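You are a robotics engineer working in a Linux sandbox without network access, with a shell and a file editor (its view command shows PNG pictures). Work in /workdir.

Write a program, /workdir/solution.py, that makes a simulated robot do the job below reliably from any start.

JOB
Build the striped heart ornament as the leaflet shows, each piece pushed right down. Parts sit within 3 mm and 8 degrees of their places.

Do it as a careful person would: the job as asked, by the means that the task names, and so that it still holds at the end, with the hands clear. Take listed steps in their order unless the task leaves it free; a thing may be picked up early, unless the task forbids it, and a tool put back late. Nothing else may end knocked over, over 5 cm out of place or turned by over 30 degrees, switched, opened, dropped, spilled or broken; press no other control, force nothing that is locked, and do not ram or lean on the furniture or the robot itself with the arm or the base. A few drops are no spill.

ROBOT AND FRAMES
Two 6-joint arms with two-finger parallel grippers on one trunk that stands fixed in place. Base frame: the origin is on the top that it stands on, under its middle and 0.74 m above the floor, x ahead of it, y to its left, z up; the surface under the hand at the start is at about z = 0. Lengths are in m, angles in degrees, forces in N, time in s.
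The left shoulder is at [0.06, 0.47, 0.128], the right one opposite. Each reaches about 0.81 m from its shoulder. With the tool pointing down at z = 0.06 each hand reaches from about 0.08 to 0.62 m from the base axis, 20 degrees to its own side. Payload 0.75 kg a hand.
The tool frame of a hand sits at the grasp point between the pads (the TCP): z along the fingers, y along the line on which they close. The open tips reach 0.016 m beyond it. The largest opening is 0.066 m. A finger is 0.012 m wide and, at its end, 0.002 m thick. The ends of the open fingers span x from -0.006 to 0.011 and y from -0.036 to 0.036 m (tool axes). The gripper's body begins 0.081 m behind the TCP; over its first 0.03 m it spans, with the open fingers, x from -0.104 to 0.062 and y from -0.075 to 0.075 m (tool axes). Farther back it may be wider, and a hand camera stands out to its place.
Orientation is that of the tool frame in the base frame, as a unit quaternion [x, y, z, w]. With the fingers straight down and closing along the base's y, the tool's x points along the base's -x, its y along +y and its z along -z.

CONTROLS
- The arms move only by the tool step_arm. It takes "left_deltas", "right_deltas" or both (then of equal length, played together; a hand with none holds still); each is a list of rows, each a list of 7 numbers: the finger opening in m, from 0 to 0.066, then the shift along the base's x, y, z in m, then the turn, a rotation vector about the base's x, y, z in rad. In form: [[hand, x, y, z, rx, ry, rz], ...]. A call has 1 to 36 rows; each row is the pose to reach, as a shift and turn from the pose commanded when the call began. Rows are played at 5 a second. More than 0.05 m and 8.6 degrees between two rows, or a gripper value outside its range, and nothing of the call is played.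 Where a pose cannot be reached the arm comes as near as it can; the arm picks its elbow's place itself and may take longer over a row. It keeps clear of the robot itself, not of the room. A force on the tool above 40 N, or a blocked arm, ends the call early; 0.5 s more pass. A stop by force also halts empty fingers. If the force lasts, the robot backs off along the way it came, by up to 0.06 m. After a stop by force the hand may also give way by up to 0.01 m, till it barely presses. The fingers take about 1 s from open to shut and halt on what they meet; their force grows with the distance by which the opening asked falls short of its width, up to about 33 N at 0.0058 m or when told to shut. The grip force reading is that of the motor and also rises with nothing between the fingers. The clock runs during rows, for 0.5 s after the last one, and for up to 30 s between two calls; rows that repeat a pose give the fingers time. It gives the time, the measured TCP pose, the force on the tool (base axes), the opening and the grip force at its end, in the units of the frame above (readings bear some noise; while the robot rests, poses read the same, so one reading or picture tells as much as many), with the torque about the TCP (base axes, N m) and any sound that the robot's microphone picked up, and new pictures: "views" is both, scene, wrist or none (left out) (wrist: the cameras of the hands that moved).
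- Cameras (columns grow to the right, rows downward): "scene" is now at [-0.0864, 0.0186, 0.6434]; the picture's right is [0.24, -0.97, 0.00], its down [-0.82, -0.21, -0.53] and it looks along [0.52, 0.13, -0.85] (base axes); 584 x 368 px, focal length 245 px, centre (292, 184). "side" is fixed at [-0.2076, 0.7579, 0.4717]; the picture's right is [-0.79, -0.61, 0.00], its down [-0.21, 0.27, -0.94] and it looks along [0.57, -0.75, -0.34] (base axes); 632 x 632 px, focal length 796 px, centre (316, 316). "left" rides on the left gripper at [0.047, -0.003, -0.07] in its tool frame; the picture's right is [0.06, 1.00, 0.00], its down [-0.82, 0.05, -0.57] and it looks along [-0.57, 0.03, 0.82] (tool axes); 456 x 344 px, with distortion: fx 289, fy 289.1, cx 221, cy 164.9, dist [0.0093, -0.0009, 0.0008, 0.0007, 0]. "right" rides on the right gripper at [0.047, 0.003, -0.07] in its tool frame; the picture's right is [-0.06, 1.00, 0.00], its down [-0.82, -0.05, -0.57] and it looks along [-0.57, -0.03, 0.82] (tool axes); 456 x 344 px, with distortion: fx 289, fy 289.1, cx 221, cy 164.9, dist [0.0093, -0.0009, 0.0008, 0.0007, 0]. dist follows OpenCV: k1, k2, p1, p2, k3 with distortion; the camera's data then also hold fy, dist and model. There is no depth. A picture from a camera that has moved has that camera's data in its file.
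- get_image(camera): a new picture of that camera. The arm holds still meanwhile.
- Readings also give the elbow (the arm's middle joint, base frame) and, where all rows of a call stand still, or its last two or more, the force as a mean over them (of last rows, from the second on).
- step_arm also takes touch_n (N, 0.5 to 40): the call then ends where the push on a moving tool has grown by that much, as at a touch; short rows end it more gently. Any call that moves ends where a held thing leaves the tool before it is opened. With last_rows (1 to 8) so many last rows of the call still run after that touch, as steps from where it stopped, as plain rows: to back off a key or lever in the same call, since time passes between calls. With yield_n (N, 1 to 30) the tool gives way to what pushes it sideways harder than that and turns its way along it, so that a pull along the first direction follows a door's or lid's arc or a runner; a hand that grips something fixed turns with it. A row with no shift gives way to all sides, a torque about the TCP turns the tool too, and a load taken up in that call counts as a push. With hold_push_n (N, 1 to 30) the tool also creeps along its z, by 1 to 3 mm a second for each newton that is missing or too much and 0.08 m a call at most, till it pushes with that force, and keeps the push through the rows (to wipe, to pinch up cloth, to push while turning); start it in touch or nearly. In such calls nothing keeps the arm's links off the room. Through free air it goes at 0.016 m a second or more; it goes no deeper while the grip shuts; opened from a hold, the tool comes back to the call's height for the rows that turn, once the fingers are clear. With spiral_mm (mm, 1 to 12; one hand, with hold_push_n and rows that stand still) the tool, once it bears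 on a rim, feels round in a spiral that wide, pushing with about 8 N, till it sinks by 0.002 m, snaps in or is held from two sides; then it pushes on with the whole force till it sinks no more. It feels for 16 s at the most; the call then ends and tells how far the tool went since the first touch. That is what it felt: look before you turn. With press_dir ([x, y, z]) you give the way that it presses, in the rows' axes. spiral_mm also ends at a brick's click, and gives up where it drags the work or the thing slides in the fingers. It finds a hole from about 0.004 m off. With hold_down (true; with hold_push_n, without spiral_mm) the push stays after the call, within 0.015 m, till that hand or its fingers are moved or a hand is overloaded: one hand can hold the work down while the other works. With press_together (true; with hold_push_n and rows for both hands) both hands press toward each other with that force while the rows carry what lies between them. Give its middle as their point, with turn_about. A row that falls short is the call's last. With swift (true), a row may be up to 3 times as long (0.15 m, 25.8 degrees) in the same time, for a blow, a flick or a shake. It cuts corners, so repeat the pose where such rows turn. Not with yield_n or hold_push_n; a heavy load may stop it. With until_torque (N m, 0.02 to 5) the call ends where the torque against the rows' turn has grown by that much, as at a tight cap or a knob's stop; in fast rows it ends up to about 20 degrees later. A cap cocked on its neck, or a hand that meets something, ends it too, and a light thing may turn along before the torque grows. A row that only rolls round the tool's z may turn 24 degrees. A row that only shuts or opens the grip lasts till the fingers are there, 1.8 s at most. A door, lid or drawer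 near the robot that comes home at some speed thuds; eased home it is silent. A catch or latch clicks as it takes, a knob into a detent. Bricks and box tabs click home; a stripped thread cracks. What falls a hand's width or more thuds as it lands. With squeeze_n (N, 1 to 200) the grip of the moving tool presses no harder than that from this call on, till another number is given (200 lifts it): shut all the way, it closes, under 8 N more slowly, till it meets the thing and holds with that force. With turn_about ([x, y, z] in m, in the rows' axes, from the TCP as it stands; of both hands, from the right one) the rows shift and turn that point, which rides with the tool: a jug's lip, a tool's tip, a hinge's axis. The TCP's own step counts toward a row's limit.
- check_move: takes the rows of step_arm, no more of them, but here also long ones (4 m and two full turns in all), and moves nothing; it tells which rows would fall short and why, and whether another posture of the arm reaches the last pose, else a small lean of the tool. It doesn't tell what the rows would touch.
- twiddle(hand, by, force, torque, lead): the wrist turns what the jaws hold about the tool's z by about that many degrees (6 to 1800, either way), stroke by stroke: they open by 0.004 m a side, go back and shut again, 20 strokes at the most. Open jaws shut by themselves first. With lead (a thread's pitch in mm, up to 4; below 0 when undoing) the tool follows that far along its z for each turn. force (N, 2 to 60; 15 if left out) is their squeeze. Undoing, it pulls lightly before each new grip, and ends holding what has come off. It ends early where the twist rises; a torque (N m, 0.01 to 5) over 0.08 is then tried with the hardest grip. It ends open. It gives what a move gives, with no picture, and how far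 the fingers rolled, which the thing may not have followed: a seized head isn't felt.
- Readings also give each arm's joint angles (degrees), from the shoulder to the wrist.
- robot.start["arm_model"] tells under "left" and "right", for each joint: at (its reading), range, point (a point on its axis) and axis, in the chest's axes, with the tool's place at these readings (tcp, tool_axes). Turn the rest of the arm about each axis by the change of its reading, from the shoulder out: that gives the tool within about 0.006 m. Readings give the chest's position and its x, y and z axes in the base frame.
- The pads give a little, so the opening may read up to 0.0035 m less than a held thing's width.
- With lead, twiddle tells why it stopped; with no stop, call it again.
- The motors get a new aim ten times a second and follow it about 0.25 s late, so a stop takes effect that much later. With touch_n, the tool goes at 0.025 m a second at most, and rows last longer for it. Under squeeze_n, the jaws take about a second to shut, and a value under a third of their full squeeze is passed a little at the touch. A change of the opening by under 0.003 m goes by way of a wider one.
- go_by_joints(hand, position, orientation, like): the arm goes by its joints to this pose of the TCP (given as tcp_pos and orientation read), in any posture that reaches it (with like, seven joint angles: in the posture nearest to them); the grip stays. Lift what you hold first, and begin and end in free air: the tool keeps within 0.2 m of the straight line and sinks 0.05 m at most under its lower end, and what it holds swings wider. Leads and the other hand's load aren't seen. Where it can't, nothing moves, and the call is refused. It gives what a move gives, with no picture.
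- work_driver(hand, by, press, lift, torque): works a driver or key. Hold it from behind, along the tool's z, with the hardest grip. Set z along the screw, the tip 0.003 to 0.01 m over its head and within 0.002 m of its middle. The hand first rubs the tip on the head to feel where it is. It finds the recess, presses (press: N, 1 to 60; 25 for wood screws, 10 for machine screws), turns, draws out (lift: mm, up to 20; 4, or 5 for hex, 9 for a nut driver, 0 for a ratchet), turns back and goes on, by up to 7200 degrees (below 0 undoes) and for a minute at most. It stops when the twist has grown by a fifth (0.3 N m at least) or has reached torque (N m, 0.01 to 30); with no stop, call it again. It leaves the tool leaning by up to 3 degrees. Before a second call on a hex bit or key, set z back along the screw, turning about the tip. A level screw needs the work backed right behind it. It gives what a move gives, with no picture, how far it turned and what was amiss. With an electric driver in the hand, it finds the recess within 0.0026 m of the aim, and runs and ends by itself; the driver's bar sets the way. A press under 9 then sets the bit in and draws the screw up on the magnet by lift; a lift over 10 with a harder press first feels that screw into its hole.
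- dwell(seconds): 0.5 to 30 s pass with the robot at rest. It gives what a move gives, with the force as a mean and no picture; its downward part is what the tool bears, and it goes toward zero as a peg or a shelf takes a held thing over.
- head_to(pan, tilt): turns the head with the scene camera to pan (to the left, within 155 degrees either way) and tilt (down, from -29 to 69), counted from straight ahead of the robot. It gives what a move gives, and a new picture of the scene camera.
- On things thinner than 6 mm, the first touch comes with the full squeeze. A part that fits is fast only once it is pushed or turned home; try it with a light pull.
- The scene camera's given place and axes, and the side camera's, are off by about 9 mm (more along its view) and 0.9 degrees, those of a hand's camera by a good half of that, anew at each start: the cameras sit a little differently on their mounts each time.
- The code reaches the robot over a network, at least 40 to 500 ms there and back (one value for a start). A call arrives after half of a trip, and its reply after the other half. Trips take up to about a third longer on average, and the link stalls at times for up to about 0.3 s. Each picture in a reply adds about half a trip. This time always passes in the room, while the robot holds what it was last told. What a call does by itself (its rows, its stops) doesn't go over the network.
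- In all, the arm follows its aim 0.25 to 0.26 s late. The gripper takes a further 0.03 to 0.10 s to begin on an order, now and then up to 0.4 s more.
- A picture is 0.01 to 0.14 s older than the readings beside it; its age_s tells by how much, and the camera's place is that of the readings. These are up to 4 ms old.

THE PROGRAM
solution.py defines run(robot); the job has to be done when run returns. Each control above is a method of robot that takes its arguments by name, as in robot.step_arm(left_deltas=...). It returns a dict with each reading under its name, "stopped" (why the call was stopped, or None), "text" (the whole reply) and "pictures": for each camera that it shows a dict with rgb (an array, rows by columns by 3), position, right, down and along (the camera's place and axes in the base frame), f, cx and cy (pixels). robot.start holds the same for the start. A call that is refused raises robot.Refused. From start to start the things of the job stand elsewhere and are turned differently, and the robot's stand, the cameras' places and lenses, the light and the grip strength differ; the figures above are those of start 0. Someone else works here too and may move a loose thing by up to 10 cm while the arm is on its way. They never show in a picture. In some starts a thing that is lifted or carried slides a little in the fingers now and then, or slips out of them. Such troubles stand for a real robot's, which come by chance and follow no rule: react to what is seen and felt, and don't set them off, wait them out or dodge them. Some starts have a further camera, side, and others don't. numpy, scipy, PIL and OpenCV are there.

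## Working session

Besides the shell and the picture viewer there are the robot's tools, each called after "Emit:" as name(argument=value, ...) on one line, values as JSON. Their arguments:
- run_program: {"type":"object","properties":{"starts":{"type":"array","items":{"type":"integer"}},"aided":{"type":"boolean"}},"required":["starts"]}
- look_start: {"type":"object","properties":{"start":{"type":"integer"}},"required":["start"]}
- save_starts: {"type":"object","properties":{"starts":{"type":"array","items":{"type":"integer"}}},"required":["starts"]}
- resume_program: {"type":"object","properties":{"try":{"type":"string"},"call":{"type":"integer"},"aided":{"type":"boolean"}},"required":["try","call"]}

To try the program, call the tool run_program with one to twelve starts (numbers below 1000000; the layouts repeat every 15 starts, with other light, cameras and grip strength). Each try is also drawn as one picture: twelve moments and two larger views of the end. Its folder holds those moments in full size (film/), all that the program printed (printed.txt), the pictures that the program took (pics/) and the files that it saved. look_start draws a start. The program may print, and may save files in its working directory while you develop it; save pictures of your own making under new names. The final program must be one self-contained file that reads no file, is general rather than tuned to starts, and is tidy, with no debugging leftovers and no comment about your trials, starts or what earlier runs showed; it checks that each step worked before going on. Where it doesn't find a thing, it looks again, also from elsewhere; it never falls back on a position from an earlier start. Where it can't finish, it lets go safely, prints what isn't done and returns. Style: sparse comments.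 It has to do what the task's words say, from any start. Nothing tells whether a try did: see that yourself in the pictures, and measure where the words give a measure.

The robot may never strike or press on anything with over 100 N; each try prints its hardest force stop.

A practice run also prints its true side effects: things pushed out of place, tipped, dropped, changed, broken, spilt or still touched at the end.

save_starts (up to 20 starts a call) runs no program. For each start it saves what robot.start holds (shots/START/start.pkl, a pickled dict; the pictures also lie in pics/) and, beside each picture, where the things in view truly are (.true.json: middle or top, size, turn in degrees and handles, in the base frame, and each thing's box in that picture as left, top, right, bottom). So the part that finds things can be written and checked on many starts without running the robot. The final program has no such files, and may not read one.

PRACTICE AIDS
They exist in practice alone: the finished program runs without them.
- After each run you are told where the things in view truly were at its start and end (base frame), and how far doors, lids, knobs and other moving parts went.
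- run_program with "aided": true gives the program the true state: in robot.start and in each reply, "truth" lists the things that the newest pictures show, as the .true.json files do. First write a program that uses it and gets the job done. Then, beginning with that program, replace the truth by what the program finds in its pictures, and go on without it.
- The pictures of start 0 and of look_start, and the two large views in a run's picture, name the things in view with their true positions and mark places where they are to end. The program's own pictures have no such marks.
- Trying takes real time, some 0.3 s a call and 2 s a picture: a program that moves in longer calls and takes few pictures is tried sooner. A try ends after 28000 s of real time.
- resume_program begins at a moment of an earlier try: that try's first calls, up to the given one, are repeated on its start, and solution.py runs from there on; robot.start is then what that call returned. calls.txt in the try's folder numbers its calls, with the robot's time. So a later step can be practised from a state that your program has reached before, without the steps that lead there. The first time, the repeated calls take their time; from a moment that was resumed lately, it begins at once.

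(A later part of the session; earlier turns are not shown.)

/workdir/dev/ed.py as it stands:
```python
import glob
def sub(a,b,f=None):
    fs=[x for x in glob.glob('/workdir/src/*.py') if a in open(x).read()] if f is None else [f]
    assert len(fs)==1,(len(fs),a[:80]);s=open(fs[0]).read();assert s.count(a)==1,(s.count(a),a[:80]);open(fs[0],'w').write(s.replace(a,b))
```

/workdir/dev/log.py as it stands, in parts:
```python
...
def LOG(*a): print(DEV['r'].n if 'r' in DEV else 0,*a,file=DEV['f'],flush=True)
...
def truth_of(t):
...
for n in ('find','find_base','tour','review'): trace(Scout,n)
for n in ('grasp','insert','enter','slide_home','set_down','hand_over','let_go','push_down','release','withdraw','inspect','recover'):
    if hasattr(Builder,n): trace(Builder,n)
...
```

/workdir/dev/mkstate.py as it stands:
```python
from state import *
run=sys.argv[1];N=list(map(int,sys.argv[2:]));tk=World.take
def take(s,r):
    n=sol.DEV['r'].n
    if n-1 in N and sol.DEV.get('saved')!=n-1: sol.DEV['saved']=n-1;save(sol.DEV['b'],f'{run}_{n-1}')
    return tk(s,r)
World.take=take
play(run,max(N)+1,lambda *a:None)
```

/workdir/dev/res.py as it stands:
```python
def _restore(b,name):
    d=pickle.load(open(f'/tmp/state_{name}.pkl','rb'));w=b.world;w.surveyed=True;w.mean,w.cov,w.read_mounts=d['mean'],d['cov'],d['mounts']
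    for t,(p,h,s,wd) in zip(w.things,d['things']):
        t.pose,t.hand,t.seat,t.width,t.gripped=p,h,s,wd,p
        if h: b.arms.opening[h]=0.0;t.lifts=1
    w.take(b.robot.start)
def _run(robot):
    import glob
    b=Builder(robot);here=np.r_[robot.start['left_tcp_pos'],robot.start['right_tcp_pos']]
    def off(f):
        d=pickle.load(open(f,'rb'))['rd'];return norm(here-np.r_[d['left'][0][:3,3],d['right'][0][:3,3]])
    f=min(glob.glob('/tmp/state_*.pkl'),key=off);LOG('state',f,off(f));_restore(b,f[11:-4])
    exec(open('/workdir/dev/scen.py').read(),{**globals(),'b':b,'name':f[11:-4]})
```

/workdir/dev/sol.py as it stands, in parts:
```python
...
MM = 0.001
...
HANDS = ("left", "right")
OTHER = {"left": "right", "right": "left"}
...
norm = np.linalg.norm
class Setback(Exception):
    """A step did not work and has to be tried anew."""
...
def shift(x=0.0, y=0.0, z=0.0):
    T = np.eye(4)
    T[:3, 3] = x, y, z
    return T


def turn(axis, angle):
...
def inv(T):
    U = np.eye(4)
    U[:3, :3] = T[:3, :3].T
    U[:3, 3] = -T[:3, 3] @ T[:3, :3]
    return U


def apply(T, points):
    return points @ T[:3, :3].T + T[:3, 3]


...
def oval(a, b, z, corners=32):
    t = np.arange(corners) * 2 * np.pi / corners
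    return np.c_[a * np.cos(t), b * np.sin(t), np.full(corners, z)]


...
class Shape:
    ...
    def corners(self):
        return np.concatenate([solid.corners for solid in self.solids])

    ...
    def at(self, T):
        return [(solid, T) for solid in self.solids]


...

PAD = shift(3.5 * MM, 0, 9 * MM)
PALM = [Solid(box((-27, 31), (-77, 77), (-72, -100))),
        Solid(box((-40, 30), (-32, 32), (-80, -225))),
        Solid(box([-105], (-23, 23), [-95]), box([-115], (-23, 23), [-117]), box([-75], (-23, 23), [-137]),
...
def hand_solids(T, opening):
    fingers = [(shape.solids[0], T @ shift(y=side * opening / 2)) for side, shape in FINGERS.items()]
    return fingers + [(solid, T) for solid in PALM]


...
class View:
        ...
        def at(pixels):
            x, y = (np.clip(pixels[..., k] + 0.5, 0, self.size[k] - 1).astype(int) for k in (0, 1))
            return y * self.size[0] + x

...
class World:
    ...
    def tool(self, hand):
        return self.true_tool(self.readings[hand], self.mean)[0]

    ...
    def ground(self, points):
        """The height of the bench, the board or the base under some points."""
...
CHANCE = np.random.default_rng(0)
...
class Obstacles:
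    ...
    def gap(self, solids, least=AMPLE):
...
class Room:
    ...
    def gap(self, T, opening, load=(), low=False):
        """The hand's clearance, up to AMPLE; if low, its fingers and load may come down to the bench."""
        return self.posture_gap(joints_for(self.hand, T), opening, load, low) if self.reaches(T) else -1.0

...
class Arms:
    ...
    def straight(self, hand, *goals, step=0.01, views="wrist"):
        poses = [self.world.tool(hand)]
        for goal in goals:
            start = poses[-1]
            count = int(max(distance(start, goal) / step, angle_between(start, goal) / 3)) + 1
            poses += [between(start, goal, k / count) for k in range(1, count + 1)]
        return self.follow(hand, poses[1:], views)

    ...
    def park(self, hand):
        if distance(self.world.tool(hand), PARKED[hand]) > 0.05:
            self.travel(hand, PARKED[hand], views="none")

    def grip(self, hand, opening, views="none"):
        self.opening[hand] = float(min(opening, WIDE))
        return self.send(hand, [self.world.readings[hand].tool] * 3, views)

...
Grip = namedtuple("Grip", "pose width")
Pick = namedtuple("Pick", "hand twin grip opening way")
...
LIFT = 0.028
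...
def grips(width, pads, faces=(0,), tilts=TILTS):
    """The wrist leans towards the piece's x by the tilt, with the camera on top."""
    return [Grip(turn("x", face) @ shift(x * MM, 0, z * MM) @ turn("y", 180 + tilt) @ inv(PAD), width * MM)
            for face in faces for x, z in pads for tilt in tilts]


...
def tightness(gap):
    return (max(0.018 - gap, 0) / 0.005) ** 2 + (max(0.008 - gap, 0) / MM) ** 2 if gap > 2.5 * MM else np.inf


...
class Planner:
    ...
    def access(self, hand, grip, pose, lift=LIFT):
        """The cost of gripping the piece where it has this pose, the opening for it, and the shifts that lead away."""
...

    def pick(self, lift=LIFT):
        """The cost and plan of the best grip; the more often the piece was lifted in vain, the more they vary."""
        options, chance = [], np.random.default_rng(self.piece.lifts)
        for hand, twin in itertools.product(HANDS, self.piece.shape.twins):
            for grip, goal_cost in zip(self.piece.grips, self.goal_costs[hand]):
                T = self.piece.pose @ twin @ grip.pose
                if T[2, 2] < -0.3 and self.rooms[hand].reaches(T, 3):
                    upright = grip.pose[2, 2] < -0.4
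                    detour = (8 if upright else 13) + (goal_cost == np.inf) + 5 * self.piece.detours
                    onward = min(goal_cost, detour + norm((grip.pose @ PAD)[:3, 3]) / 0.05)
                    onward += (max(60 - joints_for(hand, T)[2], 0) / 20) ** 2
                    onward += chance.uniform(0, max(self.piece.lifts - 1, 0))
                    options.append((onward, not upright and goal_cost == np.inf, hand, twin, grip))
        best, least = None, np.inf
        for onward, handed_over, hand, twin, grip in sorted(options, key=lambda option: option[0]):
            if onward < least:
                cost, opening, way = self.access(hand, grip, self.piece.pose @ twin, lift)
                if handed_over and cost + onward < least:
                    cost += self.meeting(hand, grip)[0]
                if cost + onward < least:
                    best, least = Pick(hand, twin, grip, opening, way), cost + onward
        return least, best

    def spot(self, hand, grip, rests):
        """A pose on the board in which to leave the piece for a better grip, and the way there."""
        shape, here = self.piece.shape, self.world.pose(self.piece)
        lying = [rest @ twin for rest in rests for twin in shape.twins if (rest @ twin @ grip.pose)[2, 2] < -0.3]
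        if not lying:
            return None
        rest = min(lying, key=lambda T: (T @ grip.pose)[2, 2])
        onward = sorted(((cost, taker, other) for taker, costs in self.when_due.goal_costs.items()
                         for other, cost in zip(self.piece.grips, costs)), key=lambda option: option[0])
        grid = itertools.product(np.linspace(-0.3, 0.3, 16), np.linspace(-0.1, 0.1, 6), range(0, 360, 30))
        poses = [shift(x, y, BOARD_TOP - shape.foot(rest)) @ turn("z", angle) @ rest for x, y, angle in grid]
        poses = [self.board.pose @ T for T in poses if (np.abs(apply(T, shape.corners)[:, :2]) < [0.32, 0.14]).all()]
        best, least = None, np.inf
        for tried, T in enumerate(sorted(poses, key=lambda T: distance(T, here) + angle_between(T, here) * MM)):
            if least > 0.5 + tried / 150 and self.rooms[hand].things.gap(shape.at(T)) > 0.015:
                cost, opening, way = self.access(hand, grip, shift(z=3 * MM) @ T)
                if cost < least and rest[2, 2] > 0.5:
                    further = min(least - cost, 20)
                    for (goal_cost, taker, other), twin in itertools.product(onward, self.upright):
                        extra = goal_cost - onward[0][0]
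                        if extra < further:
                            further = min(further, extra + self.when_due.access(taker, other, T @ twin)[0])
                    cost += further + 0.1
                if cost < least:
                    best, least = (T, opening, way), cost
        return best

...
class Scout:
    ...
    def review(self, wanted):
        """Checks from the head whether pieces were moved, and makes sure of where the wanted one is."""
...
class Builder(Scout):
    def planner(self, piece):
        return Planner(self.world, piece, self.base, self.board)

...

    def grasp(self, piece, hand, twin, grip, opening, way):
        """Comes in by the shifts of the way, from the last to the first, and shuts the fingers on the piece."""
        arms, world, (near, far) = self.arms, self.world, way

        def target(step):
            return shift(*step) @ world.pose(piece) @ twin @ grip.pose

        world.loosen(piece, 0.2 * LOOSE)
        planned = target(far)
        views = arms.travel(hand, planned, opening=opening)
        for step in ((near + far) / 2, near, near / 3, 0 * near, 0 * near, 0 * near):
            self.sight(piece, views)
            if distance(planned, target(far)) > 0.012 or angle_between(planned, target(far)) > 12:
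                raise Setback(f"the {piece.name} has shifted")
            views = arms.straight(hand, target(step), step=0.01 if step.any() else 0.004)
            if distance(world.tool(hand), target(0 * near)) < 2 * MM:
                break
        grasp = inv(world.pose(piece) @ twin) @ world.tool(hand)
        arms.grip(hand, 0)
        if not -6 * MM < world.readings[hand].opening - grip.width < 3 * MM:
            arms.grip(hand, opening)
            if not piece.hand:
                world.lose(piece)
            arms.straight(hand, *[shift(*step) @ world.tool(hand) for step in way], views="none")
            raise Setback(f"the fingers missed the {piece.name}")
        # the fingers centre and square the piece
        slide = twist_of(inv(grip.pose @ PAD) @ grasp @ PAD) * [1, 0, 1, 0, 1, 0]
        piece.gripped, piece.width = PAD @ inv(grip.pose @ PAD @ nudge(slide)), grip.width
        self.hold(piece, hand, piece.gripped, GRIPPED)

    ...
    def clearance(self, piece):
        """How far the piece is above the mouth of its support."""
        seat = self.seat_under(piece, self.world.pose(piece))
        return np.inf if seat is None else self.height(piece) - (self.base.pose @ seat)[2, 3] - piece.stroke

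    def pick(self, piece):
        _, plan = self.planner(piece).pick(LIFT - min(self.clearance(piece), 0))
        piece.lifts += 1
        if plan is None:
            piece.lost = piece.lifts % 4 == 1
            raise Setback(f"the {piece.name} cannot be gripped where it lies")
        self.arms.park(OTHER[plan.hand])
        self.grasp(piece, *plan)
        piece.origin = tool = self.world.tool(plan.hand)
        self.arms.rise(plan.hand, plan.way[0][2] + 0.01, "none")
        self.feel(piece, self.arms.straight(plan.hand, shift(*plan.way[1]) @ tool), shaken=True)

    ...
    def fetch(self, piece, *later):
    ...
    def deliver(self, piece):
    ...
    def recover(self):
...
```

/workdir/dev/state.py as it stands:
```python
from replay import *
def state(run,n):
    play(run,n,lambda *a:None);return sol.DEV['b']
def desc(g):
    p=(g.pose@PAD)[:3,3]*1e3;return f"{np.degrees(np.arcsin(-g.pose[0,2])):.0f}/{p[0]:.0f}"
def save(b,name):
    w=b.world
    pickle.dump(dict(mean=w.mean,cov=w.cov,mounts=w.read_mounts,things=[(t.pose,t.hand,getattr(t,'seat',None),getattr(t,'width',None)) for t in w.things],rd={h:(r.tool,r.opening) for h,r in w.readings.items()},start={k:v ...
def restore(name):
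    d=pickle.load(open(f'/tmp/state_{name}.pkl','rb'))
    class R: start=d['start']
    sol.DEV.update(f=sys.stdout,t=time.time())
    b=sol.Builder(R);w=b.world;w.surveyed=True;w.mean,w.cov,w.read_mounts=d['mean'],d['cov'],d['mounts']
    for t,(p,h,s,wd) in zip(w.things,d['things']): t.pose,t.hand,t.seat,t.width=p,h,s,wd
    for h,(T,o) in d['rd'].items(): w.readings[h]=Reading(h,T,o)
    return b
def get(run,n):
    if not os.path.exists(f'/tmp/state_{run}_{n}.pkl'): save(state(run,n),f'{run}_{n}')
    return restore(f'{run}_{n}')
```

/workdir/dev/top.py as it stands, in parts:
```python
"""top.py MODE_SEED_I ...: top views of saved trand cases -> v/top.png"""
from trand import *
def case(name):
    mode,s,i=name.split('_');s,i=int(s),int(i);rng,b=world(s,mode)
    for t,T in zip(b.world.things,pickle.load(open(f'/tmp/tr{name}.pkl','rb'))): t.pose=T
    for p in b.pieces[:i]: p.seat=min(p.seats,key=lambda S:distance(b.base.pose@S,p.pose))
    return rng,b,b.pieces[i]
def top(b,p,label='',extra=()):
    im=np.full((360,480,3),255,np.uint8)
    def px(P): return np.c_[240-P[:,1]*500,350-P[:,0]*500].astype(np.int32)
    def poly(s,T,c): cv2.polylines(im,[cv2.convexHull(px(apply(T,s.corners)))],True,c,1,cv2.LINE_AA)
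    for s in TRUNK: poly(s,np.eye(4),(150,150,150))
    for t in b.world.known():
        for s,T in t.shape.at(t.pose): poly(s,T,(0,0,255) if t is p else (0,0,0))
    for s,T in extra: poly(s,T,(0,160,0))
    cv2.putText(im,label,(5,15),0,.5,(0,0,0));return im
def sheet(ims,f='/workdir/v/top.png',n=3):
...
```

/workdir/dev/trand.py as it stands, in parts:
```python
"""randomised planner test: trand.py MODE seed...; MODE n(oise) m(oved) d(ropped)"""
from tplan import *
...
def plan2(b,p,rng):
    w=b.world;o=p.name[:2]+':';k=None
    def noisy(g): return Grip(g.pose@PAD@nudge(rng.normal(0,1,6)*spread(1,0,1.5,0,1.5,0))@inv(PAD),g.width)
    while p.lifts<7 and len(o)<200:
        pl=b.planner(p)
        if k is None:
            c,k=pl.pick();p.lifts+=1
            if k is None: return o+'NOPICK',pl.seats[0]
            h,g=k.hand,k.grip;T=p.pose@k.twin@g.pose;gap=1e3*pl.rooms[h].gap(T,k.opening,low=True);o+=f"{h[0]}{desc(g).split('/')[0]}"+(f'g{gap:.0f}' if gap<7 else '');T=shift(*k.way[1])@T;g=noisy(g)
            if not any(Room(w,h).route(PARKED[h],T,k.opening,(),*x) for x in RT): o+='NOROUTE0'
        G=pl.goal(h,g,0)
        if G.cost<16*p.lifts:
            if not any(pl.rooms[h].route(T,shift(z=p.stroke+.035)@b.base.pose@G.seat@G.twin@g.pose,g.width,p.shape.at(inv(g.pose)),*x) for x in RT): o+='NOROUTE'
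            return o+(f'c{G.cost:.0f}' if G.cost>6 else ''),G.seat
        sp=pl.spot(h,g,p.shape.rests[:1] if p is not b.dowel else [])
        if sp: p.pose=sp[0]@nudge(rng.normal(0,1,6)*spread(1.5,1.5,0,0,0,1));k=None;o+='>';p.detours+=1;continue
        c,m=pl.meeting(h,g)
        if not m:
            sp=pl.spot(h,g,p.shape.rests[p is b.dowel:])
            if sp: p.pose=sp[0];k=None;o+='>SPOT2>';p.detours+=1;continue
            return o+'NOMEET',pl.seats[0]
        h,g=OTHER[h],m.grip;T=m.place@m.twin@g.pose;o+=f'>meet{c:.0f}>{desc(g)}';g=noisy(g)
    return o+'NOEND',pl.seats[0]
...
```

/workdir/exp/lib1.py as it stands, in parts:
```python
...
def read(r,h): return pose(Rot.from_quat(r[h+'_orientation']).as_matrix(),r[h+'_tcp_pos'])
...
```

View /workdir/v/top.png

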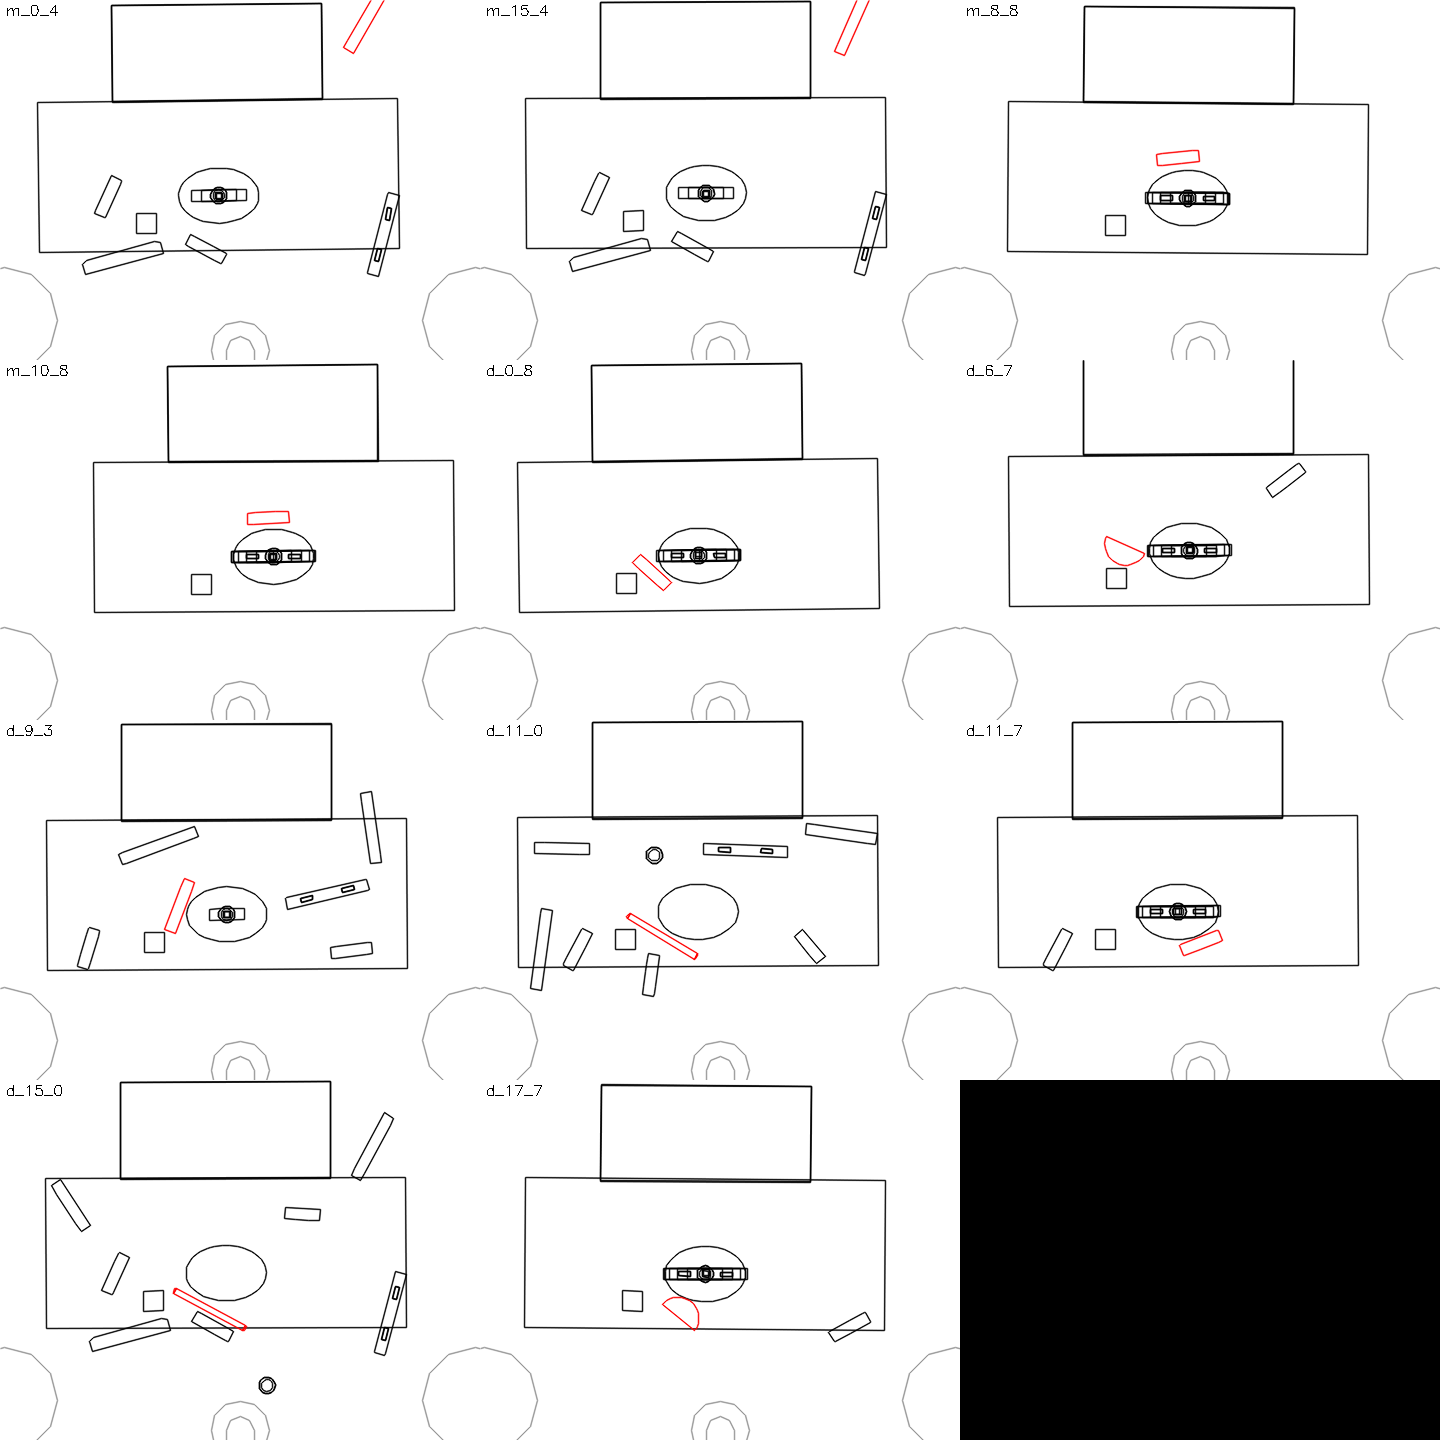

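```bash
cd /workdir; grep -v "  !" runs/023_start81/log.txt | grep -v "  see\|    mv" | cut -c1-170 | awk '$1>100' | head -40; cat dev/scen.py; cat dev/build.py
```

```text
101 == grasp pu right 40/[19.6  0.   2.5] 0.042 t=707
109 == insert pu t=724
109 DROP pu 4 19
110 SETBACK the purple slat slipped out of the fingers
110 == recover t=729
111 == review pu t=731
113 == find pu t=736
116    choose pu -> 308:93/86 pu[  15.4 -147.6   19.4] lean[-0.4 -0.6] yaw-89.1 T[  15 -147   21] t180 y-89
116    identify pu -> 0.893 pu[  15.4 -147.6   19.4] lean[-0.4 -0.6] yaw-89.1 T[  15 -147   21] t180 y-89
116 SETBACK the purple slat cannot be gripped where it lies
116 == recover t=747
116 == review pu t=747
118 SETBACK the purple slat cannot be gripped where it lies
118 == recover t=753
118 == review pu t=753
119 SETBACK the purple slat cannot be gripped where it lies
119 == recover t=755
119 == review pu t=755
120 SETBACK the purple slat cannot be gripped where it lies
120 == recover t=757
120 == review pu t=757
121 == find pu t=758
124    choose pu -> 299:93/85 pu[  15.3 -147.6   19.4] lean[-0.2 -0.7] yaw-89.2 T[  15 -147   21] t180 y-89
124    identify pu -> 0.892 pu[  15.3 -147.6   19.4] lean[-0.2 -0.7] yaw-89.2 T[  15 -147   21] t180 y-89
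124 SETBACK the purple slat cannot be gripped where it lies
124 == recover t=769
124 == review pu t=769
126 SETBACK the purple slat cannot be gripped where it lies
126 == recover t=775
126 == review pu t=775
127 SETBACK the purple slat cannot be gripped where it lies
127 == recover t=777
127 == review pu t=777
128 SETBACK the purple slat cannot be gripped where it lies
128 == recover t=779
128 == review pu t=779
129 == find pu t=781
132    choose pu -> 318:93/85 pu[  15.3 -147.6   19.4] lean[-0.1 -0.6] yaw-89.1 T[  15 -147   21] t180 y-89
132    identify pu -> 0.888 pu[  15.3 -147.6   19.4] lean[-0.1 -0.6] yaw-89.1 T[  15 -147   21] t180 y-89
132 SETBACK the purple slat cannot be gripped where it lies
p=b.dowel;seat=p.seats[0]
for radius in (.002,.0035,.0035):
    b.arms.steer(p.hand,apply(b.world.pose(p),p.sole),WIGGLE*[radius,radius,.004]);LOG('wiggled')
    if not b.press(p,b.mouth(p,seat)[2,3]-.0065): break
import glob,sys
src='\n\n'.join(open(f).read() for f in sorted(glob.glob('/workdir/src/*.py')))
open('/workdir/dev/sol.py','w').write(src)
if len(sys.argv)>1:
    open('/workdir/solution.py','w').write(src+''.join('\n\n'+open(f'/workdir/dev/{n}.py').read() for n in sys.argv[1:] if n!='final'))
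```

```bash
cd /workdir/dev; cat > e.py <<'E'
from ed import sub
sub('''PAD = shift(3.5 * MM, 0, 9 * MM)
''','''PAD = shift(3.5 * MM, 0, 9 * MM)
TIP = shift(3.5 * MM, 0, 16 * MM)
''')
sub('''    def pick(self, lift=LIFT):
        """The cost and plan of the best grip; the more often the piece was lifted in vain, the more they vary."""
        options, chance = [], np.random.default_rng(self.piece.lifts)
''','''    def pick(self, lift=LIFT, pull=(0, 0, 0)):
        """The cost and plan of the best grip; the more often the piece was lifted in vain, the more they vary."""
        options, pose = [], shift(*pull) @ self.piece.pose
''')
sub('''                T = self.piece.pose @ twin @ grip.pose
''','''                T = pose @ twin @ grip.pose
''')
sub('''onward += chance.uniform(''','''onward += CHANCE.uniform(''')
sub('''self.access(hand, grip, self.piece.pose @ twin, lift)''','''self.access(hand, grip, pose @ twin, lift)''')
sub('''    def spot(self, hand, grip, rests):
''','''    def pulls(self):
        """The shifts by which the piece can slide over what it lies on."""
        shape, pose, things = self.piece.shape, self.piece.pose, self.rooms["left"].things
        for pull in np.r_[oval(0.05, 0.05, 0, 12), oval(0.09, 0.09, 0, 24)]:
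            way = [shape.at(shift(*share * pull) @ pose) for share in np.linspace(0, 1, 7)]
            free = all(min(map(others.gap, way)) > min(others.gap(way[0]), 0) - 2 * MM for others in (things, self.bench))
            if free and not np.ptp(self.world.ground(pose[:3, 3] + [0 * pull, 1.2 * pull])):
                yield pull

    def touches(self):
        """Tool poses with the fingertips on top of the piece, and their costs."""
        shape, pose = self.piece.shape, self.piece.pose
        skin, half = apply(pose, np.concatenate([solid.skin for solid in shape.solids])), shape.corners.max(0)
        for share, azimuth, tilt in itertools.product((0, -0.3, 0.3, -0.6, 0.6), range(0, 360, 15), (0, 20, 40)):
            x, y, _ = apply(pose, share * half * (half == half.max()))
            top = shift(x, y, skin[norm(skin[:, :2] - [x, y], axis=1) < 0.012, 2].max())
            yield 12 * share ** 2 + tilt / 20, top @ turn("z", azimuth) @ turn("y", 180 + tilt) @ inv(TIP)

    def drag(self):
        """For a piece that cannot be gripped: how to set the fingertips on it, and the pull that frees it."""
        pulls = [(min(self.pick(pull=pull)[0], 60) / 3 + CHANCE.uniform(0, 2), pull) for pull in self.pulls()]
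        opening, up = self.piece.grips[0].width - 0.011, np.array([0, 0, LIFT])
        best, least = None, np.inf
        for hand, (extra, T) in itertools.product(HANDS, self.touches()):
            way = up, up - 0.08 * T[:3, 2]
            for cost, pull in pulls if self.rooms[hand].gap(T, opening, low=True) > 3 * MM else ():
                if cost + extra < least:
                    steps = [step + share * pull for step in (0 * up, *way) for share in (0, 0.5, 1)]
                    cost += tightness(min(self.rooms[hand].gap(shift(*step) @ T, opening, low=True) for step in steps))
                if cost + extra < least:
                    plan = Pick(hand, np.eye(4), Grip(inv(self.piece.pose) @ T, opening), opening, way)
                    best, least = (plan, pull), cost + extra
        return best

    def spot(self, hand, grip, rests):
''')
sub('''    def grasp(self, piece, hand, twin, grip, opening, way):
        """Comes in by the shifts of the way, from the last to the first, and shuts the fingers on the piece."""
''','''    def approach(self, piece, hand, twin, grip, opening, way):
        """Comes in to a grip by the shifts of the way, from the last to the first."""
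''')
sub('''                break
        grasp = inv(world.pose(piece) @ twin) @ world.tool(hand)
''','''                break

    def grasp(self, piece, hand, twin, grip, opening, way):
        arms, world = self.arms, self.world
        self.approach(piece, hand, twin, grip, opening, way)
        grasp = inv(world.pose(piece) @ twin) @ world.tool(hand)
''')
sub('''        _, plan = self.planner(piece).pick(LIFT - min(self.clearance(piece), 0))
        piece.lifts += 1
        if plan is None:
            piece.lost = piece.lifts % 4 == 1
            raise Setback(f"the {piece.name} cannot be gripped where it lies")
''','''        _, plan = self.planner(piece).pick(LIFT - min(self.clearance(piece), 0))
        piece.lifts += 1
        if plan is None:
            return self.drag_out(piece)
''')
sub('''    def pick(self, piece):
''','''    def drag_out(self, piece):
        drag = self.planner(piece).drag()
        if not drag:
            piece.lost = piece.lifts % 4 == 1
            raise Setback(f"the {piece.name} cannot be gripped where it lies")
        plan, pull = drag
        self.arms.park(OTHER[plan.hand])
        self.approach(piece, *plan)
        pressing = shift(z=-8 * MM) @ self.world.tool(plan.hand)
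        piece.pose, piece.lost = shift(*pull) @ piece.pose, True
        onward = [shift(*pull + step) @ pressing for step in (0, *plan.way)]
        self.arms.straight(plan.hand, pressing, pressing, *onward, step=0.006, views="none")

    def pick(self, piece):
''')
s=open('trand.py').read()
s=s.replace('''            if k is None: return o+'NOPICK',pl.seats[0]
''','''            if k is None:
                d=pl.drag()
                if not d: return o+'NOPICK',pl.seats[0]
                p.pose=shift(*d[1])@p.pose;o+='DRAG>';continue
''')
open('trand.py','w').write(s)
s=open('log.py').read()
s=s.replace("('grasp','insert',","('grasp','drag_out','insert',")
open('log.py','w').write(s)
E
python3 e.py; python3 build.py; cat > t8.py <<'E'
from top import *
ims=[]
for n in sys.argv[1:]:
    rng,b,p=case(n);pl=b.planner(p);t=time.time();d=pl.drag();ex=[]
    if d:
        k,pull=d;T=p.pose@k.grip.pose;ex=hand_solids(T,k.opening)+p.shape.at(shift(*pull)@p.pose)
        print(n,k.hand,round(np.degrees(np.arccos(-T[2,2]))),(k.grip.pose@TIP)[:3,3].round(3),pull.round(3),'gap',round(pl.rooms[k.hand].gap(T,k.opening,low=True),3),'then',round(pl.pick(pull=pull)[0],1),round(time.time()-t))
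    else: print(n,'none',len(list(pl.pulls())),round(time.time()-t))
    ims.append(top(b,p,n,ex))
sheet(ims,n=4)
E
(python3 mkstate.py 023_start81 116 > /dev/null 2>&1 &) ; timeout 570 python3 t8.py m_0_4 m_15_4 m_8_8 m_10_8 d_0_8 d_6_7 d_9_3 d_11_0 d_11_7 d_15_0 d_17_7
```

```text
m_0_4 right 20 [-0. -0.  0.] [-0.1 -0.1  0. ] gap 0.023 then 1.8 3
m_15_4 right 20 [ 0. -0.  0.] [-0.1 -0.1  0. ] gap 0.022 then 1.9 5
m_8_8 left 20 [ 0. -0.  0.] [-0.   0.1  0. ] gap 0.017 then 1.2 5
m_10_8 right 20 [ 0. -0.  0.] [ 0.  -0.1  0. ] gap 0.014 then 1.2 7
d_0_8 left 40 [ 0. -0.  0.] [0.1 0.1 0. ] gap 0.016 then 1.2 5
d_6_7 left 20 [ 0.  0. -0.] [ 0.1 -0.   0. ] gap 0.017 then 17.7 26
d_9_3 left 20 [-0.  0. -0.] [0.  0.1 0. ] gap 0.015 then 16.2 51
d_11_0 left 20 [-0.  0.  0.] [-0.  -0.1  0. ] gap 0.011 then 1.7 3
d_11_7 right 20 [-0.  0.  0.] [-0. -0.  0.] gap 0.01 then 1.4 5
d_15_0 right 40 [-0.  0. -0.] [-0.  -0.1  0. ] gap 0.008 then 1.6 3
d_17_7 left 20 [-0.  0. -0.] [-0. -0.  0.] gap 0.018 then 19.2 9
```

```bash
cd /workdir/dev; sleep 45; ls /tmp/state_023*; cat > scen.py <<'E'
if '81' in name:
    p=b.pieces[2];b.pick(p);b.review(p);LOG('cost',b.planner(p).pick()[0])
    for p in (b.pieces[3],b.pieces[7],b.pieces[6]):
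        b.drag_out(p);LOG('expected',truth_of(p));b.review(p)
else:
    p=b.pieces[5];p.pose=shift(.13,.205,.012);p.lost=True
    while p.seat is None:
        try: b.deliver(p) if p.hand else b.fetch(p)
        except Setback: b.recover()
E
python3 build.py log res
```

```text
/tmp/state_023_start82_246.pkl
/tmp/state_023_start82_251.pkl
/tmp/state_023_start82_32.pkl
/tmp/state_023_start82_36.pkl
```

Emit:
resume_program(try="023_start81", call=116, aided=true)

```text
start 81: the program ran to its end; ended at 2281 s after 397 calls; force stops 0; side effects: none; picture: runs/024_start81/film.png
truly, at the start (base frame, m): square dowel middle [0.255, 0.18, 0.09], turned -90.0 degrees; wooden spool middle [0.337, 0.171, 0.026], turned -90.0 degrees; purple heart slat middle [0.256, -0.227, 0.021], turned -7.0 degrees; blue heart slat middle [0.394, 0.244, 0.021], turned 77.0 degrees; white heart slat middle [0.36, -0.086, 0.021], turned -178.0 degrees; teal heart slat middle [0.454, 0.165, 0.021], turned 81.0 degrees; pink heart slat middle [0.157, -0.147, 0.023], turned 8.0 degrees; red heart lobe middle [0.197, 0.32, 0.029], turned -166.0 degrees; red heart lobe middle [0.45, -0.159, 0.029], turned 127.0 degrees; cast oval base middle [0.31, 0.035, 0.025], turned -90.0 degrees; heart project board middle [0.35, 0.035, 0.015], turned -90.0 degrees; striped ornament leaflet middle [0.596, 0.035, 0.133], turned -90.0 degrees; tea towel middle [0.357, -0.45, 0.021], its own corners [[0.471, -0.361, 0.014], [0.468, -0.447, 0.01], [0.261, -0.543, 0.001], [0.388, -0.409, 0.046]], 21% lying open
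truly, at the end (base frame, m): square dowel middle [0.31, 0.035, 0.1], turned 0.0 degrees; wooden spool middle [0.31, 0.035, 0.058], turned -177.0 degrees; purple heart slat middle [0.325, -0.112, 0.021], turned 1.0 degrees; blue heart slat middle [0.362, 0.293, 0.021], turned 77.0 degrees; white heart slat middle [0.36, -0.086, 0.021], turned -178.0 degrees; teal heart slat middle [0.31, 0.035, 0.087], turned -90.0 degrees; pink heart slat middle [0.157, -0.147, 0.023], turned 8.0 degrees; red heart lobe middle [0.197, 0.32, 0.029], turned -166.0 degrees; red heart lobe middle [0.45, -0.159, 0.029], turned 127.0 degrees; cast oval base middle [0.31, 0.035, 0.025], turned -90.0 degrees; tea towel middle [0.357, -0.45, 0.021], its own corners [[0.471, -0.361, 0.014], [0.468, -0.447, 0.01], [0.261, -0.543, 0.001], [0.388, -0.409, 0.046]], 21% lying open; heart project board middle [0.35, 0.035, 0.015], turned -90.0 degrees; blue sock middle [0.349, 0.495, 0.004], its own corners (two of the hem, then the upper outer ends) [[0.208, 0.533, 0.005], [0.341, 0.43, 0.005], [0.501, 0.502, 0.006], [0.474, 0.552, 0.007]], the middle of its top edge [0.32, 0.5, 0.001], 100% lying open; blue sock middle [0.349, 0.59, 0.004], its own corners (two of the hem, then the upper outer ends) [[0.208, 0.628, 0.005], [0.341, 0.525, 0.005], [0.501, 0.597, 0.006], [0.474, 0.647, 0.007]], the middle of its top edge [0.32, 0.595, 0.001], 100% lying open
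CRASH
```

Emit:
resume_program(try="023_start82", call=251, aided=true)

```text
start 82: the program ran to its end; ended at 752 s after 38 calls; force stops 0; side effects: none; picture: runs/025_start82/film.png
truly, at the start (base frame, m): square dowel middle [0.255, 0.18, 0.09], turned -90.0 degrees; wooden spool middle [0.223, -0.06, 0.026], turned 86.0 degrees; purple heart slat middle [0.162, -0.126, 0.012], turned 9.0 degrees; blue heart slat middle [0.374, 0.188, 0.021], turned -28.0 degrees; white heart slat middle [0.403, -0.309, 0.021], turned -26.0 degrees; teal heart slat middle [0.13, 0.205, 0.012], turned -77.0 degrees; pink heart slat middle [0.33, -0.201, 0.027], turned 25.0 degrees; red heart lobe middle [0.433, 0.288, 0.029], turned -61.0 degrees; red heart lobe middle [0.445, -0.035, 0.029], turned 87.0 degrees; cast oval base middle [0.31, 0.035, 0.025], turned -90.0 degrees; heart project board middle [0.35, 0.035, 0.015], turned -90.0 degrees; striped ornament leaflet middle [0.596, 0.035, 0.133], turned -90.0 degrees; tea towel middle [0.357, -0.45, 0.021], its own corners [[0.471, -0.361, 0.014], [0.468, -0.447, 0.01], [0.261, -0.543, 0.001], [0.388, -0.409, 0.046]], 21% lying open
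truly, at the end (base frame, m): square dowel middle [0.31, 0.035, 0.1], turned 180.0 degrees; wooden spool middle [0.31, 0.035, 0.058], turned 66.0 degrees; purple heart slat middle [0.311, 0.035, 0.086], turned -90.0 degrees; blue heart slat middle [0.31, 0.035, 0.109], turned -90.0 degrees; white heart slat middle [0.31, 0.035, 0.132], turned 90.0 degrees; teal heart slat middle [0.31, 0.034, 0.155], turned 90.0 degrees; pink heart slat middle [0.33, -0.201, 0.027], turned 25.0 degrees; red heart lobe middle [0.433, 0.288, 0.029], turned -61.0 degrees; red heart lobe middle [0.445, -0.035, 0.029], turned 87.0 degrees; cast oval base middle [0.31, 0.035, 0.025], turned -90.0 degrees; heart project board middle [0.35, 0.035, 0.015], turned -90.0 degrees; tea towel middle [0.357, -0.45, 0.021], its own corners [[0.471, -0.361, 0.014], [0.468, -0.447, 0.01], [0.261, -0.543, 0.001], [0.388, -0.409, 0.046]], 21% lying open; striped ornament leaflet middle [0.596, 0.035, 0.133], turned -90.0 degrees
```

```bash
cd /workdir/dev; ls /tmp/state_023*; python3 mkstate.py 023_start81 116 2>&1 | tail -3; tail -5 log.txt | cut -c1-200; ls /tmp/state_023*; grep -v "  !" ../runs/024_start81/log.txt | grep -v "  see\|    mv" | cut -c1-170 | head -20;  grep -v "  !" ../runs/025_start82/log.txt | grep -v "  see\|    mv" | cut -c1-170 | head -20
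```

```text
/tmp/state_023_start82_246.pkl
/tmp/state_023_start82_251.pkl
/tmp/state_023_start82_32.pkl
/tmp/state_023_start82_36.pkl
CRASH
   wh[  50.4 -121.4   20.5] lean[0.1 0. ] yaw-88.0 
   te[144.8 130.4  20.4] lean[-1.4  0.1] yaw-9.4 
   pi[-153.1 -183.    17.7] lean[-3.9  0.3] yaw-81.8 
   r1[ 140.8 -194.7   28.9] lean[ 0.1 -0. ] yaw37.2 
   r2[-112.8  286.5   29.2] lean[-12.4  -1.1] yaw-75.9
/tmp/state_023_start82_246.pkl
/tmp/state_023_start82_251.pkl
/tmp/state_023_start82_32.pkl
/tmp/state_023_start82_36.pkl
0 state /tmp/state_023_start82_246.pkl 0.4784562430861478
0 == review te t=0
2 == find te t=6
9    choose te -> 419:88/52 te[138.3 127.5  21.3] lean[-0.5 -0.1] yaw-7.5 T[144 130  21] t0 y-9
9    choose te -> 431:89/52 te[139.7 133.9  20.4] lean[0.2 2. ] yaw-8.3 T[144 130  21] t0 y-9
9    identify te -> 0.705 te[139.7 133.9  20.4] lean[0.2 2. ] yaw-8.3 T[144 130  21] t0 y-9
9 == find pi t=31
13    choose pi -> 779:49/39 pi[-136.7 -202.4    9.7] lean[-0.7  0.3] yaw-80.6 T[-153 -182   17] t4 y-82
13    choose pi -> 736:48/45 pi[-136.2 -201.7    6.8] lean[-3.7  0.1] yaw-80.9 T[-153 -182   17] t4 y-82
13    identify pi -> 0.000 pi[-136.2 -201.7    6.8] lean[-3.7  0.1] yaw-80.9 T[-153 -182   17] t4 y-82
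15    choose pi -> 639:23/14 pi[-168.8 -197.6    6.5] lean[  2.4 -21.8] yaw-79.1 T[-153 -182   17] t4 y-82
15    identify pi -> 0.000 pi[-168.8 -197.6    6.5] lean[  2.4 -21.8] yaw-79.1 T[-153 -182   17] t4 y-82
19    choose pi -> 624:65/59 pi[-167.8 -192.3   13.2] lean[-1.9  0.4] yaw-79.9 T[-153 -182   17] t4 y-82
19    choose pi -> 621:66/64 pi[-168.6 -192.3   12.4] lean[-1.5  0.7] yaw-79.8 T[-153 -182   17] t4 y-82
19    identify pi -> 0.652 pi[-168.6 -192.3   12.4] lean[-1.5  0.7] yaw-79.8 T[-153 -182   17] t4 y-82
21    choose pi -> 462:16/9 pi[-195.6 -206.2   24.4] lean[-0.3  6.5] yaw-79.6 T[-153 -182   17] t4 y-82
21    identify pi -> 0.126 pi[-195.6 -206.2   24.4] lean[-0.3  6.5] yaw-79.6 T[-153 -182   17] t4 y-82
23    choose pi -> 653:36/27 pi[-134.3 -200.3   25.3] lean[10.5  0.9] yaw-82.2 T[-153 -182   17] t4 y-82
23    choose pi -> 652:37/30 pi[-133.2 -199.8   26.8] lean[11.8 -1.5] yaw-82.0 T[-153 -182   17] t4 y-82
23    identify pi -> 0.334 pi[-133.2 -199.8   26.8] lean[11.8 -1.5] yaw-82.0 T[-153 -182   17] t4 y-82
0 state /tmp/state_023_start82_251.pkl 0.0008545375694287159
0 == review te t=0
2 == find te t=6
5    choose te -> 504:99/99 te[-259.   231.9   12.5] lean[0.7 0.1] yaw9.3 T[-259  232   12] t0 y9
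5    identify te -> 0.994 te[-259.   231.9   12.5] lean[0.7 0.1] yaw9.3 T[-259  232   12] t0 y9
5 == grasp te left 30/[0.  0.  2.5] 0.042 t=30
13 == insert te t=61
16 == enter te t=83
27    press te 0.185 -> False te[  1.7   1.4 183.5] lean[-0.3  1.4] yaw0.1 T[  2   2 182] t2 y0
28    enter te -> True te[  1.8   1.6 183.2] lean[-0.4  1.3] yaw0.0 T[  2   2 182] t2 y0
28 == slide_home te t=131
34    press te 0.143 -> True te[ -0.1  -2.2 155.8] lean[-0.2  0.4] yaw0.2 T[  0  -2 155] t1 y0
34    slide_home te -> True te[ -0.1  -2.2 155.8] lean[-0.2  0.4] yaw0.2 T[  0  -2 155] t1 y0
34 == release te t=165
34 == let_go te 0.042 t=165
38 END t=174 cpu=10 
   do[ 0.2 -0.6 99.6] lean[ 0.1 -0.4] yaw0.2 T[  0   0 100] t180 y-90 
   sp[ 0.4 -0.2 58.1] lean[ 0.1 -0.4] yaw0.1 T[ 0  0 58] t0 y-24 
   pu[ 0.6 -0.6 86.6] lean[ 0.1 -0.4] yaw0.2 T[ 1  0 86] t0 y0 
   bl[  0.2  -0.6 109.6] lean[ 0.1 -0.4] yaw-0.5 T[  0   0 109] t0 y0 
```

```bash
cd /workdir/dev; grep -n -A14 CRASH log.txt | cut -c1-160 | head -50; grep -B2 "END" log.txt | cut -c1-200
```

```text
56:59 CRASH Traceback (most recent call last):
57-  File "<string>", line 72, in run
58-  File "/workdir/dev/sol.py", line 2079, in run
59-    for fault in builder.build():
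60-                 ~~~~~~~~~~~~~^^
61-  File "/workdir/dev/sol.py", line 2049, in build
62-    self.fetch(*waiting)
63-    ~~~~~~~~~~^^^^^^^^^^
64-  File "/workdir/dev/sol.py", line 1962, in fetch
65-    self.review(piece)
66-    ~~~~~~~~~~~^^^^^^^
67-  File "<string>", line 42, in f
68-  File "/workdir/dev/sol.py", line 1699, in review
69-    sightings = world.fit(scene, lying + [self.base], reach=3).sightings
70-                ~~~~~~~~~^^^^^^^^^^^^^^^^^^^^^^^^^^^^^^^^^^^^^
ValueError: operands could not be broadcast together with shapes (6,) (0,) 

59 END t=20 cpu=20 
```

```bash
cd /workdir/dev; head -5 dbg.py; sed -i '1i import os,sys\nif os.environ.get("OWN"):\n    _d="/tmp/old_"+os.environ["OWN"];os.makedirs(_d,exist_ok=True);open(_d+"/sol.py","w").write(open("/workdir/runs/"+os.environ["OWN"]+"/solution.py").read().split("import os, pickle")[0]);sys.path.insert(0,_d)' dbg.py; sed -i "s/LOG('state',f,off(f));/LOG('state',f,off(f));assert off(f)<.003;/" res.py; OWN=023_start81 python3 mkstate.py 023_start81 116 2>&1 | tail -3; ls /tmp/state_023*; python3 build.py log res
```

```text
import os;os.environ['OPENBLAS_NUM_THREADS']='1'
import sys;sys.path.insert(0,'/workdir')
from sol import *
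import pickle,json,time,glob
from mont import mont
replay ended at 118
/tmp/state_023_start81_116.pkl
/tmp/state_023_start82_246.pkl
/tmp/state_023_start82_251.pkl
/tmp/state_023_start82_32.pkl
/tmp/state_023_start82_36.pkl
```

Emit:
resume_program(try="023_start81", call=116, aided=true)

```text
start 81: the program ran to its end; ended at 562 s after 50 calls; force stops 0; side effects: none; picture: runs/026_start81/film.png
truly, at the start (base frame, m): square dowel middle [0.255, 0.18, 0.09], turned -90.0 degrees; wooden spool middle [0.337, 0.171, 0.026], turned -90.0 degrees; purple heart slat middle [0.256, -0.227, 0.021], turned -7.0 degrees; blue heart slat middle [0.394, 0.244, 0.021], turned 77.0 degrees; white heart slat middle [0.36, -0.086, 0.021], turned -178.0 degrees; teal heart slat middle [0.454, 0.165, 0.021], turned 81.0 degrees; pink heart slat middle [0.157, -0.147, 0.023], turned 8.0 degrees; red heart lobe middle [0.197, 0.32, 0.029], turned -166.0 degrees; red heart lobe middle [0.45, -0.159, 0.029], turned 127.0 degrees; cast oval base middle [0.31, 0.035, 0.025], turned -90.0 degrees; heart project board middle [0.35, 0.035, 0.015], turned -90.0 degrees; striped ornament leaflet middle [0.596, 0.035, 0.133], turned -90.0 degrees; tea towel middle [0.357, -0.45, 0.021], its own corners [[0.471, -0.361, 0.014], [0.468, -0.447, 0.01], [0.261, -0.543, 0.001], [0.388, -0.409, 0.046]], 21% lying open
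truly, at the end (base frame, m): square dowel middle [0.31, 0.034, 0.1], turned 0.0 degrees; wooden spool middle [0.311, 0.035, 0.058], turned -178.0 degrees; purple heart slat middle [0.325, -0.126, 0.02], turned -6.0 degrees; blue heart slat middle [0.317, 0.367, 0.021], turned 76.0 degrees; white heart slat middle [0.36, -0.085, 0.021], turned -179.0 degrees; teal heart slat middle [0.454, 0.165, 0.021], turned 81.0 degrees; pink heart slat middle [0.116, -0.142, 0.018], turned 8.0 degrees; red heart lobe middle [0.197, 0.32, 0.029], turned -166.0 degrees; red heart lobe middle [0.375, -0.204, 0.029], turned 126.0 degrees; blue sock middle [0.349, 0.495, 0.004], its own corners (two of the hem, then the upper outer ends) [[0.208, 0.533, 0.005], [0.341, 0.43, 0.005], [0.501, 0.502, 0.006], [0.474, 0.552, 0.007]], the middle of its top edge [0.32, 0.5, 0.001], 100% lying open; blue sock middle [0.349, 0.59, 0.004], its own corners (two of the hem, then the upper outer ends) [[0.208, 0.628, 0.005], [0.341, 0.525, 0.005], [0.501, 0.597, 0.006], [0.474, 0.647, 0.007]], the middle of its top edge [0.32, 0.595, 0.001], 100% lying open; cast oval base middle [0.31, 0.035, 0.025], turned -90.0 degrees; heart project board middle [0.35, 0.035, 0.015], turned -90.0 degrees; art brush middle [0.632, 0.584, 0.126], turned -152.0 degrees; art brush middle [0.632, 0.602, 0.126], turned 160.0 degrees; tea towel middle [0.357, -0.45, 0.021], its own corners [[0.471, -0.361, 0.014], [0.468, -0.447, 0.01], [0.261, -0.543, 0.001], [0.388, -0.409, 0.046]], 21% lying open
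```

```bash
cd /workdir; cat runs/026_start81/log.txt | cut -c1-170 | grep -v "  see" | head -50
```

```text
0 state /tmp/state_023_start81_116.pkl 0.0007025934302472072
0 == drag_out pu t=1
8 == review pu t=99
10 == find pu t=104
13    choose pu -> 264:87/84 pu[  14.9 -161.    18.8] lean[ 5.5 57. ] yaw84.5 T[  15 -161   20] t90 y84
13    identify pu -> 0.853 pu[  14.9 -161.    18.8] lean[ 5.5 57. ] yaw84.5 T[  15 -161   20] t90 y84
13 cost inf
13 == drag_out bl t=119
21 expected bl[  7.7 337.5  20.9] lean[-0.4 -0.2] yaw-13.1 T[  7 332  21] t0 y-14
21 == review bl t=159
23 == find bl t=162
26    choose bl -> 357:93/88 bl[  8.1 333.9  20.7] lean[-0.  -0.1] yaw-13.9 T[  7 332  21] t0 y-14
26    identify bl -> 0.909 bl[  8.1 333.9  20.7] lean[-0.  -0.1] yaw-13.9 T[  7 332  21] t0 y-14
26 == drag_out r1 t=178
34 expected r1[  62.2 -239.8   29.2] lean[-0.  -0.4] yaw37.0 T[  65 -239   29] t0 y36
34 == review r1 t=214
36 == find r1 t=219
39    choose r1 -> 428:94/92 r1[  65.1 -240.9   28.3] lean[-0.2  0.1] yaw35.9 T[  65 -239   29] t0 y36
39    identify r1 -> 0.931 r1[  65.1 -240.9   28.3] lean[-0.2  0.1] yaw35.9 T[  65 -239   29] t0 y36
39 == drag_out pi t=234
45 expected pi[-203.9 -182.9   18. ] lean[-4.1 -0.3] yaw-81.9 T[-194 -177   12] t0 y-82
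45 == review pi t=262
47 == find pi t=268
50    choose pi -> 800:94/89 pi[-195.5 -178.5   13.2] lean[ 0.1 -0.3] yaw-81.9 T[-194 -177   12] t0 y-82
50    identify pi -> 0.913 pi[-195.5 -178.5   13.2] lean[ 0.1 -0.3] yaw-81.9 T[-194 -177   12] t0 y-82
50 END t=286 cpu=74 
   do[ 1.  -1.3 99.6] lean[ 0.7 -1. ] yaw0.2 T[  0  -1 100] t0 y-90 
   sp[ 0.7 -0.6 58.2] lean[ 0.7 -0.7] yaw0.3 T[ 1  0 58] t0 y-88 
   pu[  14.3 -161.8   20.4] lean[ 5.3 57.1] yaw84.7 T[  15 -161   20] t90 y84 
   bl[  8.2 333.9  20.7] lean[-0.  -0.1] yaw-13.9 T[  7 332  21] t0 y-14 
   wh[  50.2 -121.1   20.7] lean[0.2 0.1] yaw-88.2 T[  50 -120   21] t0 y-89 
   te[144.9 130.5  20.2] lean[-1.5  0.1] yaw-9.5 T[144 130  21] t0 y-9 
   pi[-195.5 -178.5   13.2] lean[ 0.1 -0.3] yaw-81.9 T[-194 -177   12] t0 y-82 
   r1[  65.6 -241.7   28.7] lean[ 0.3 -0.5] yaw35.8 T[  65 -239   29] t0 y36 
   r2[-112.6  286.6   29.2] lean[-12.3  -1.1] yaw-75.9 T[-113  285   29] t13 y-76
```

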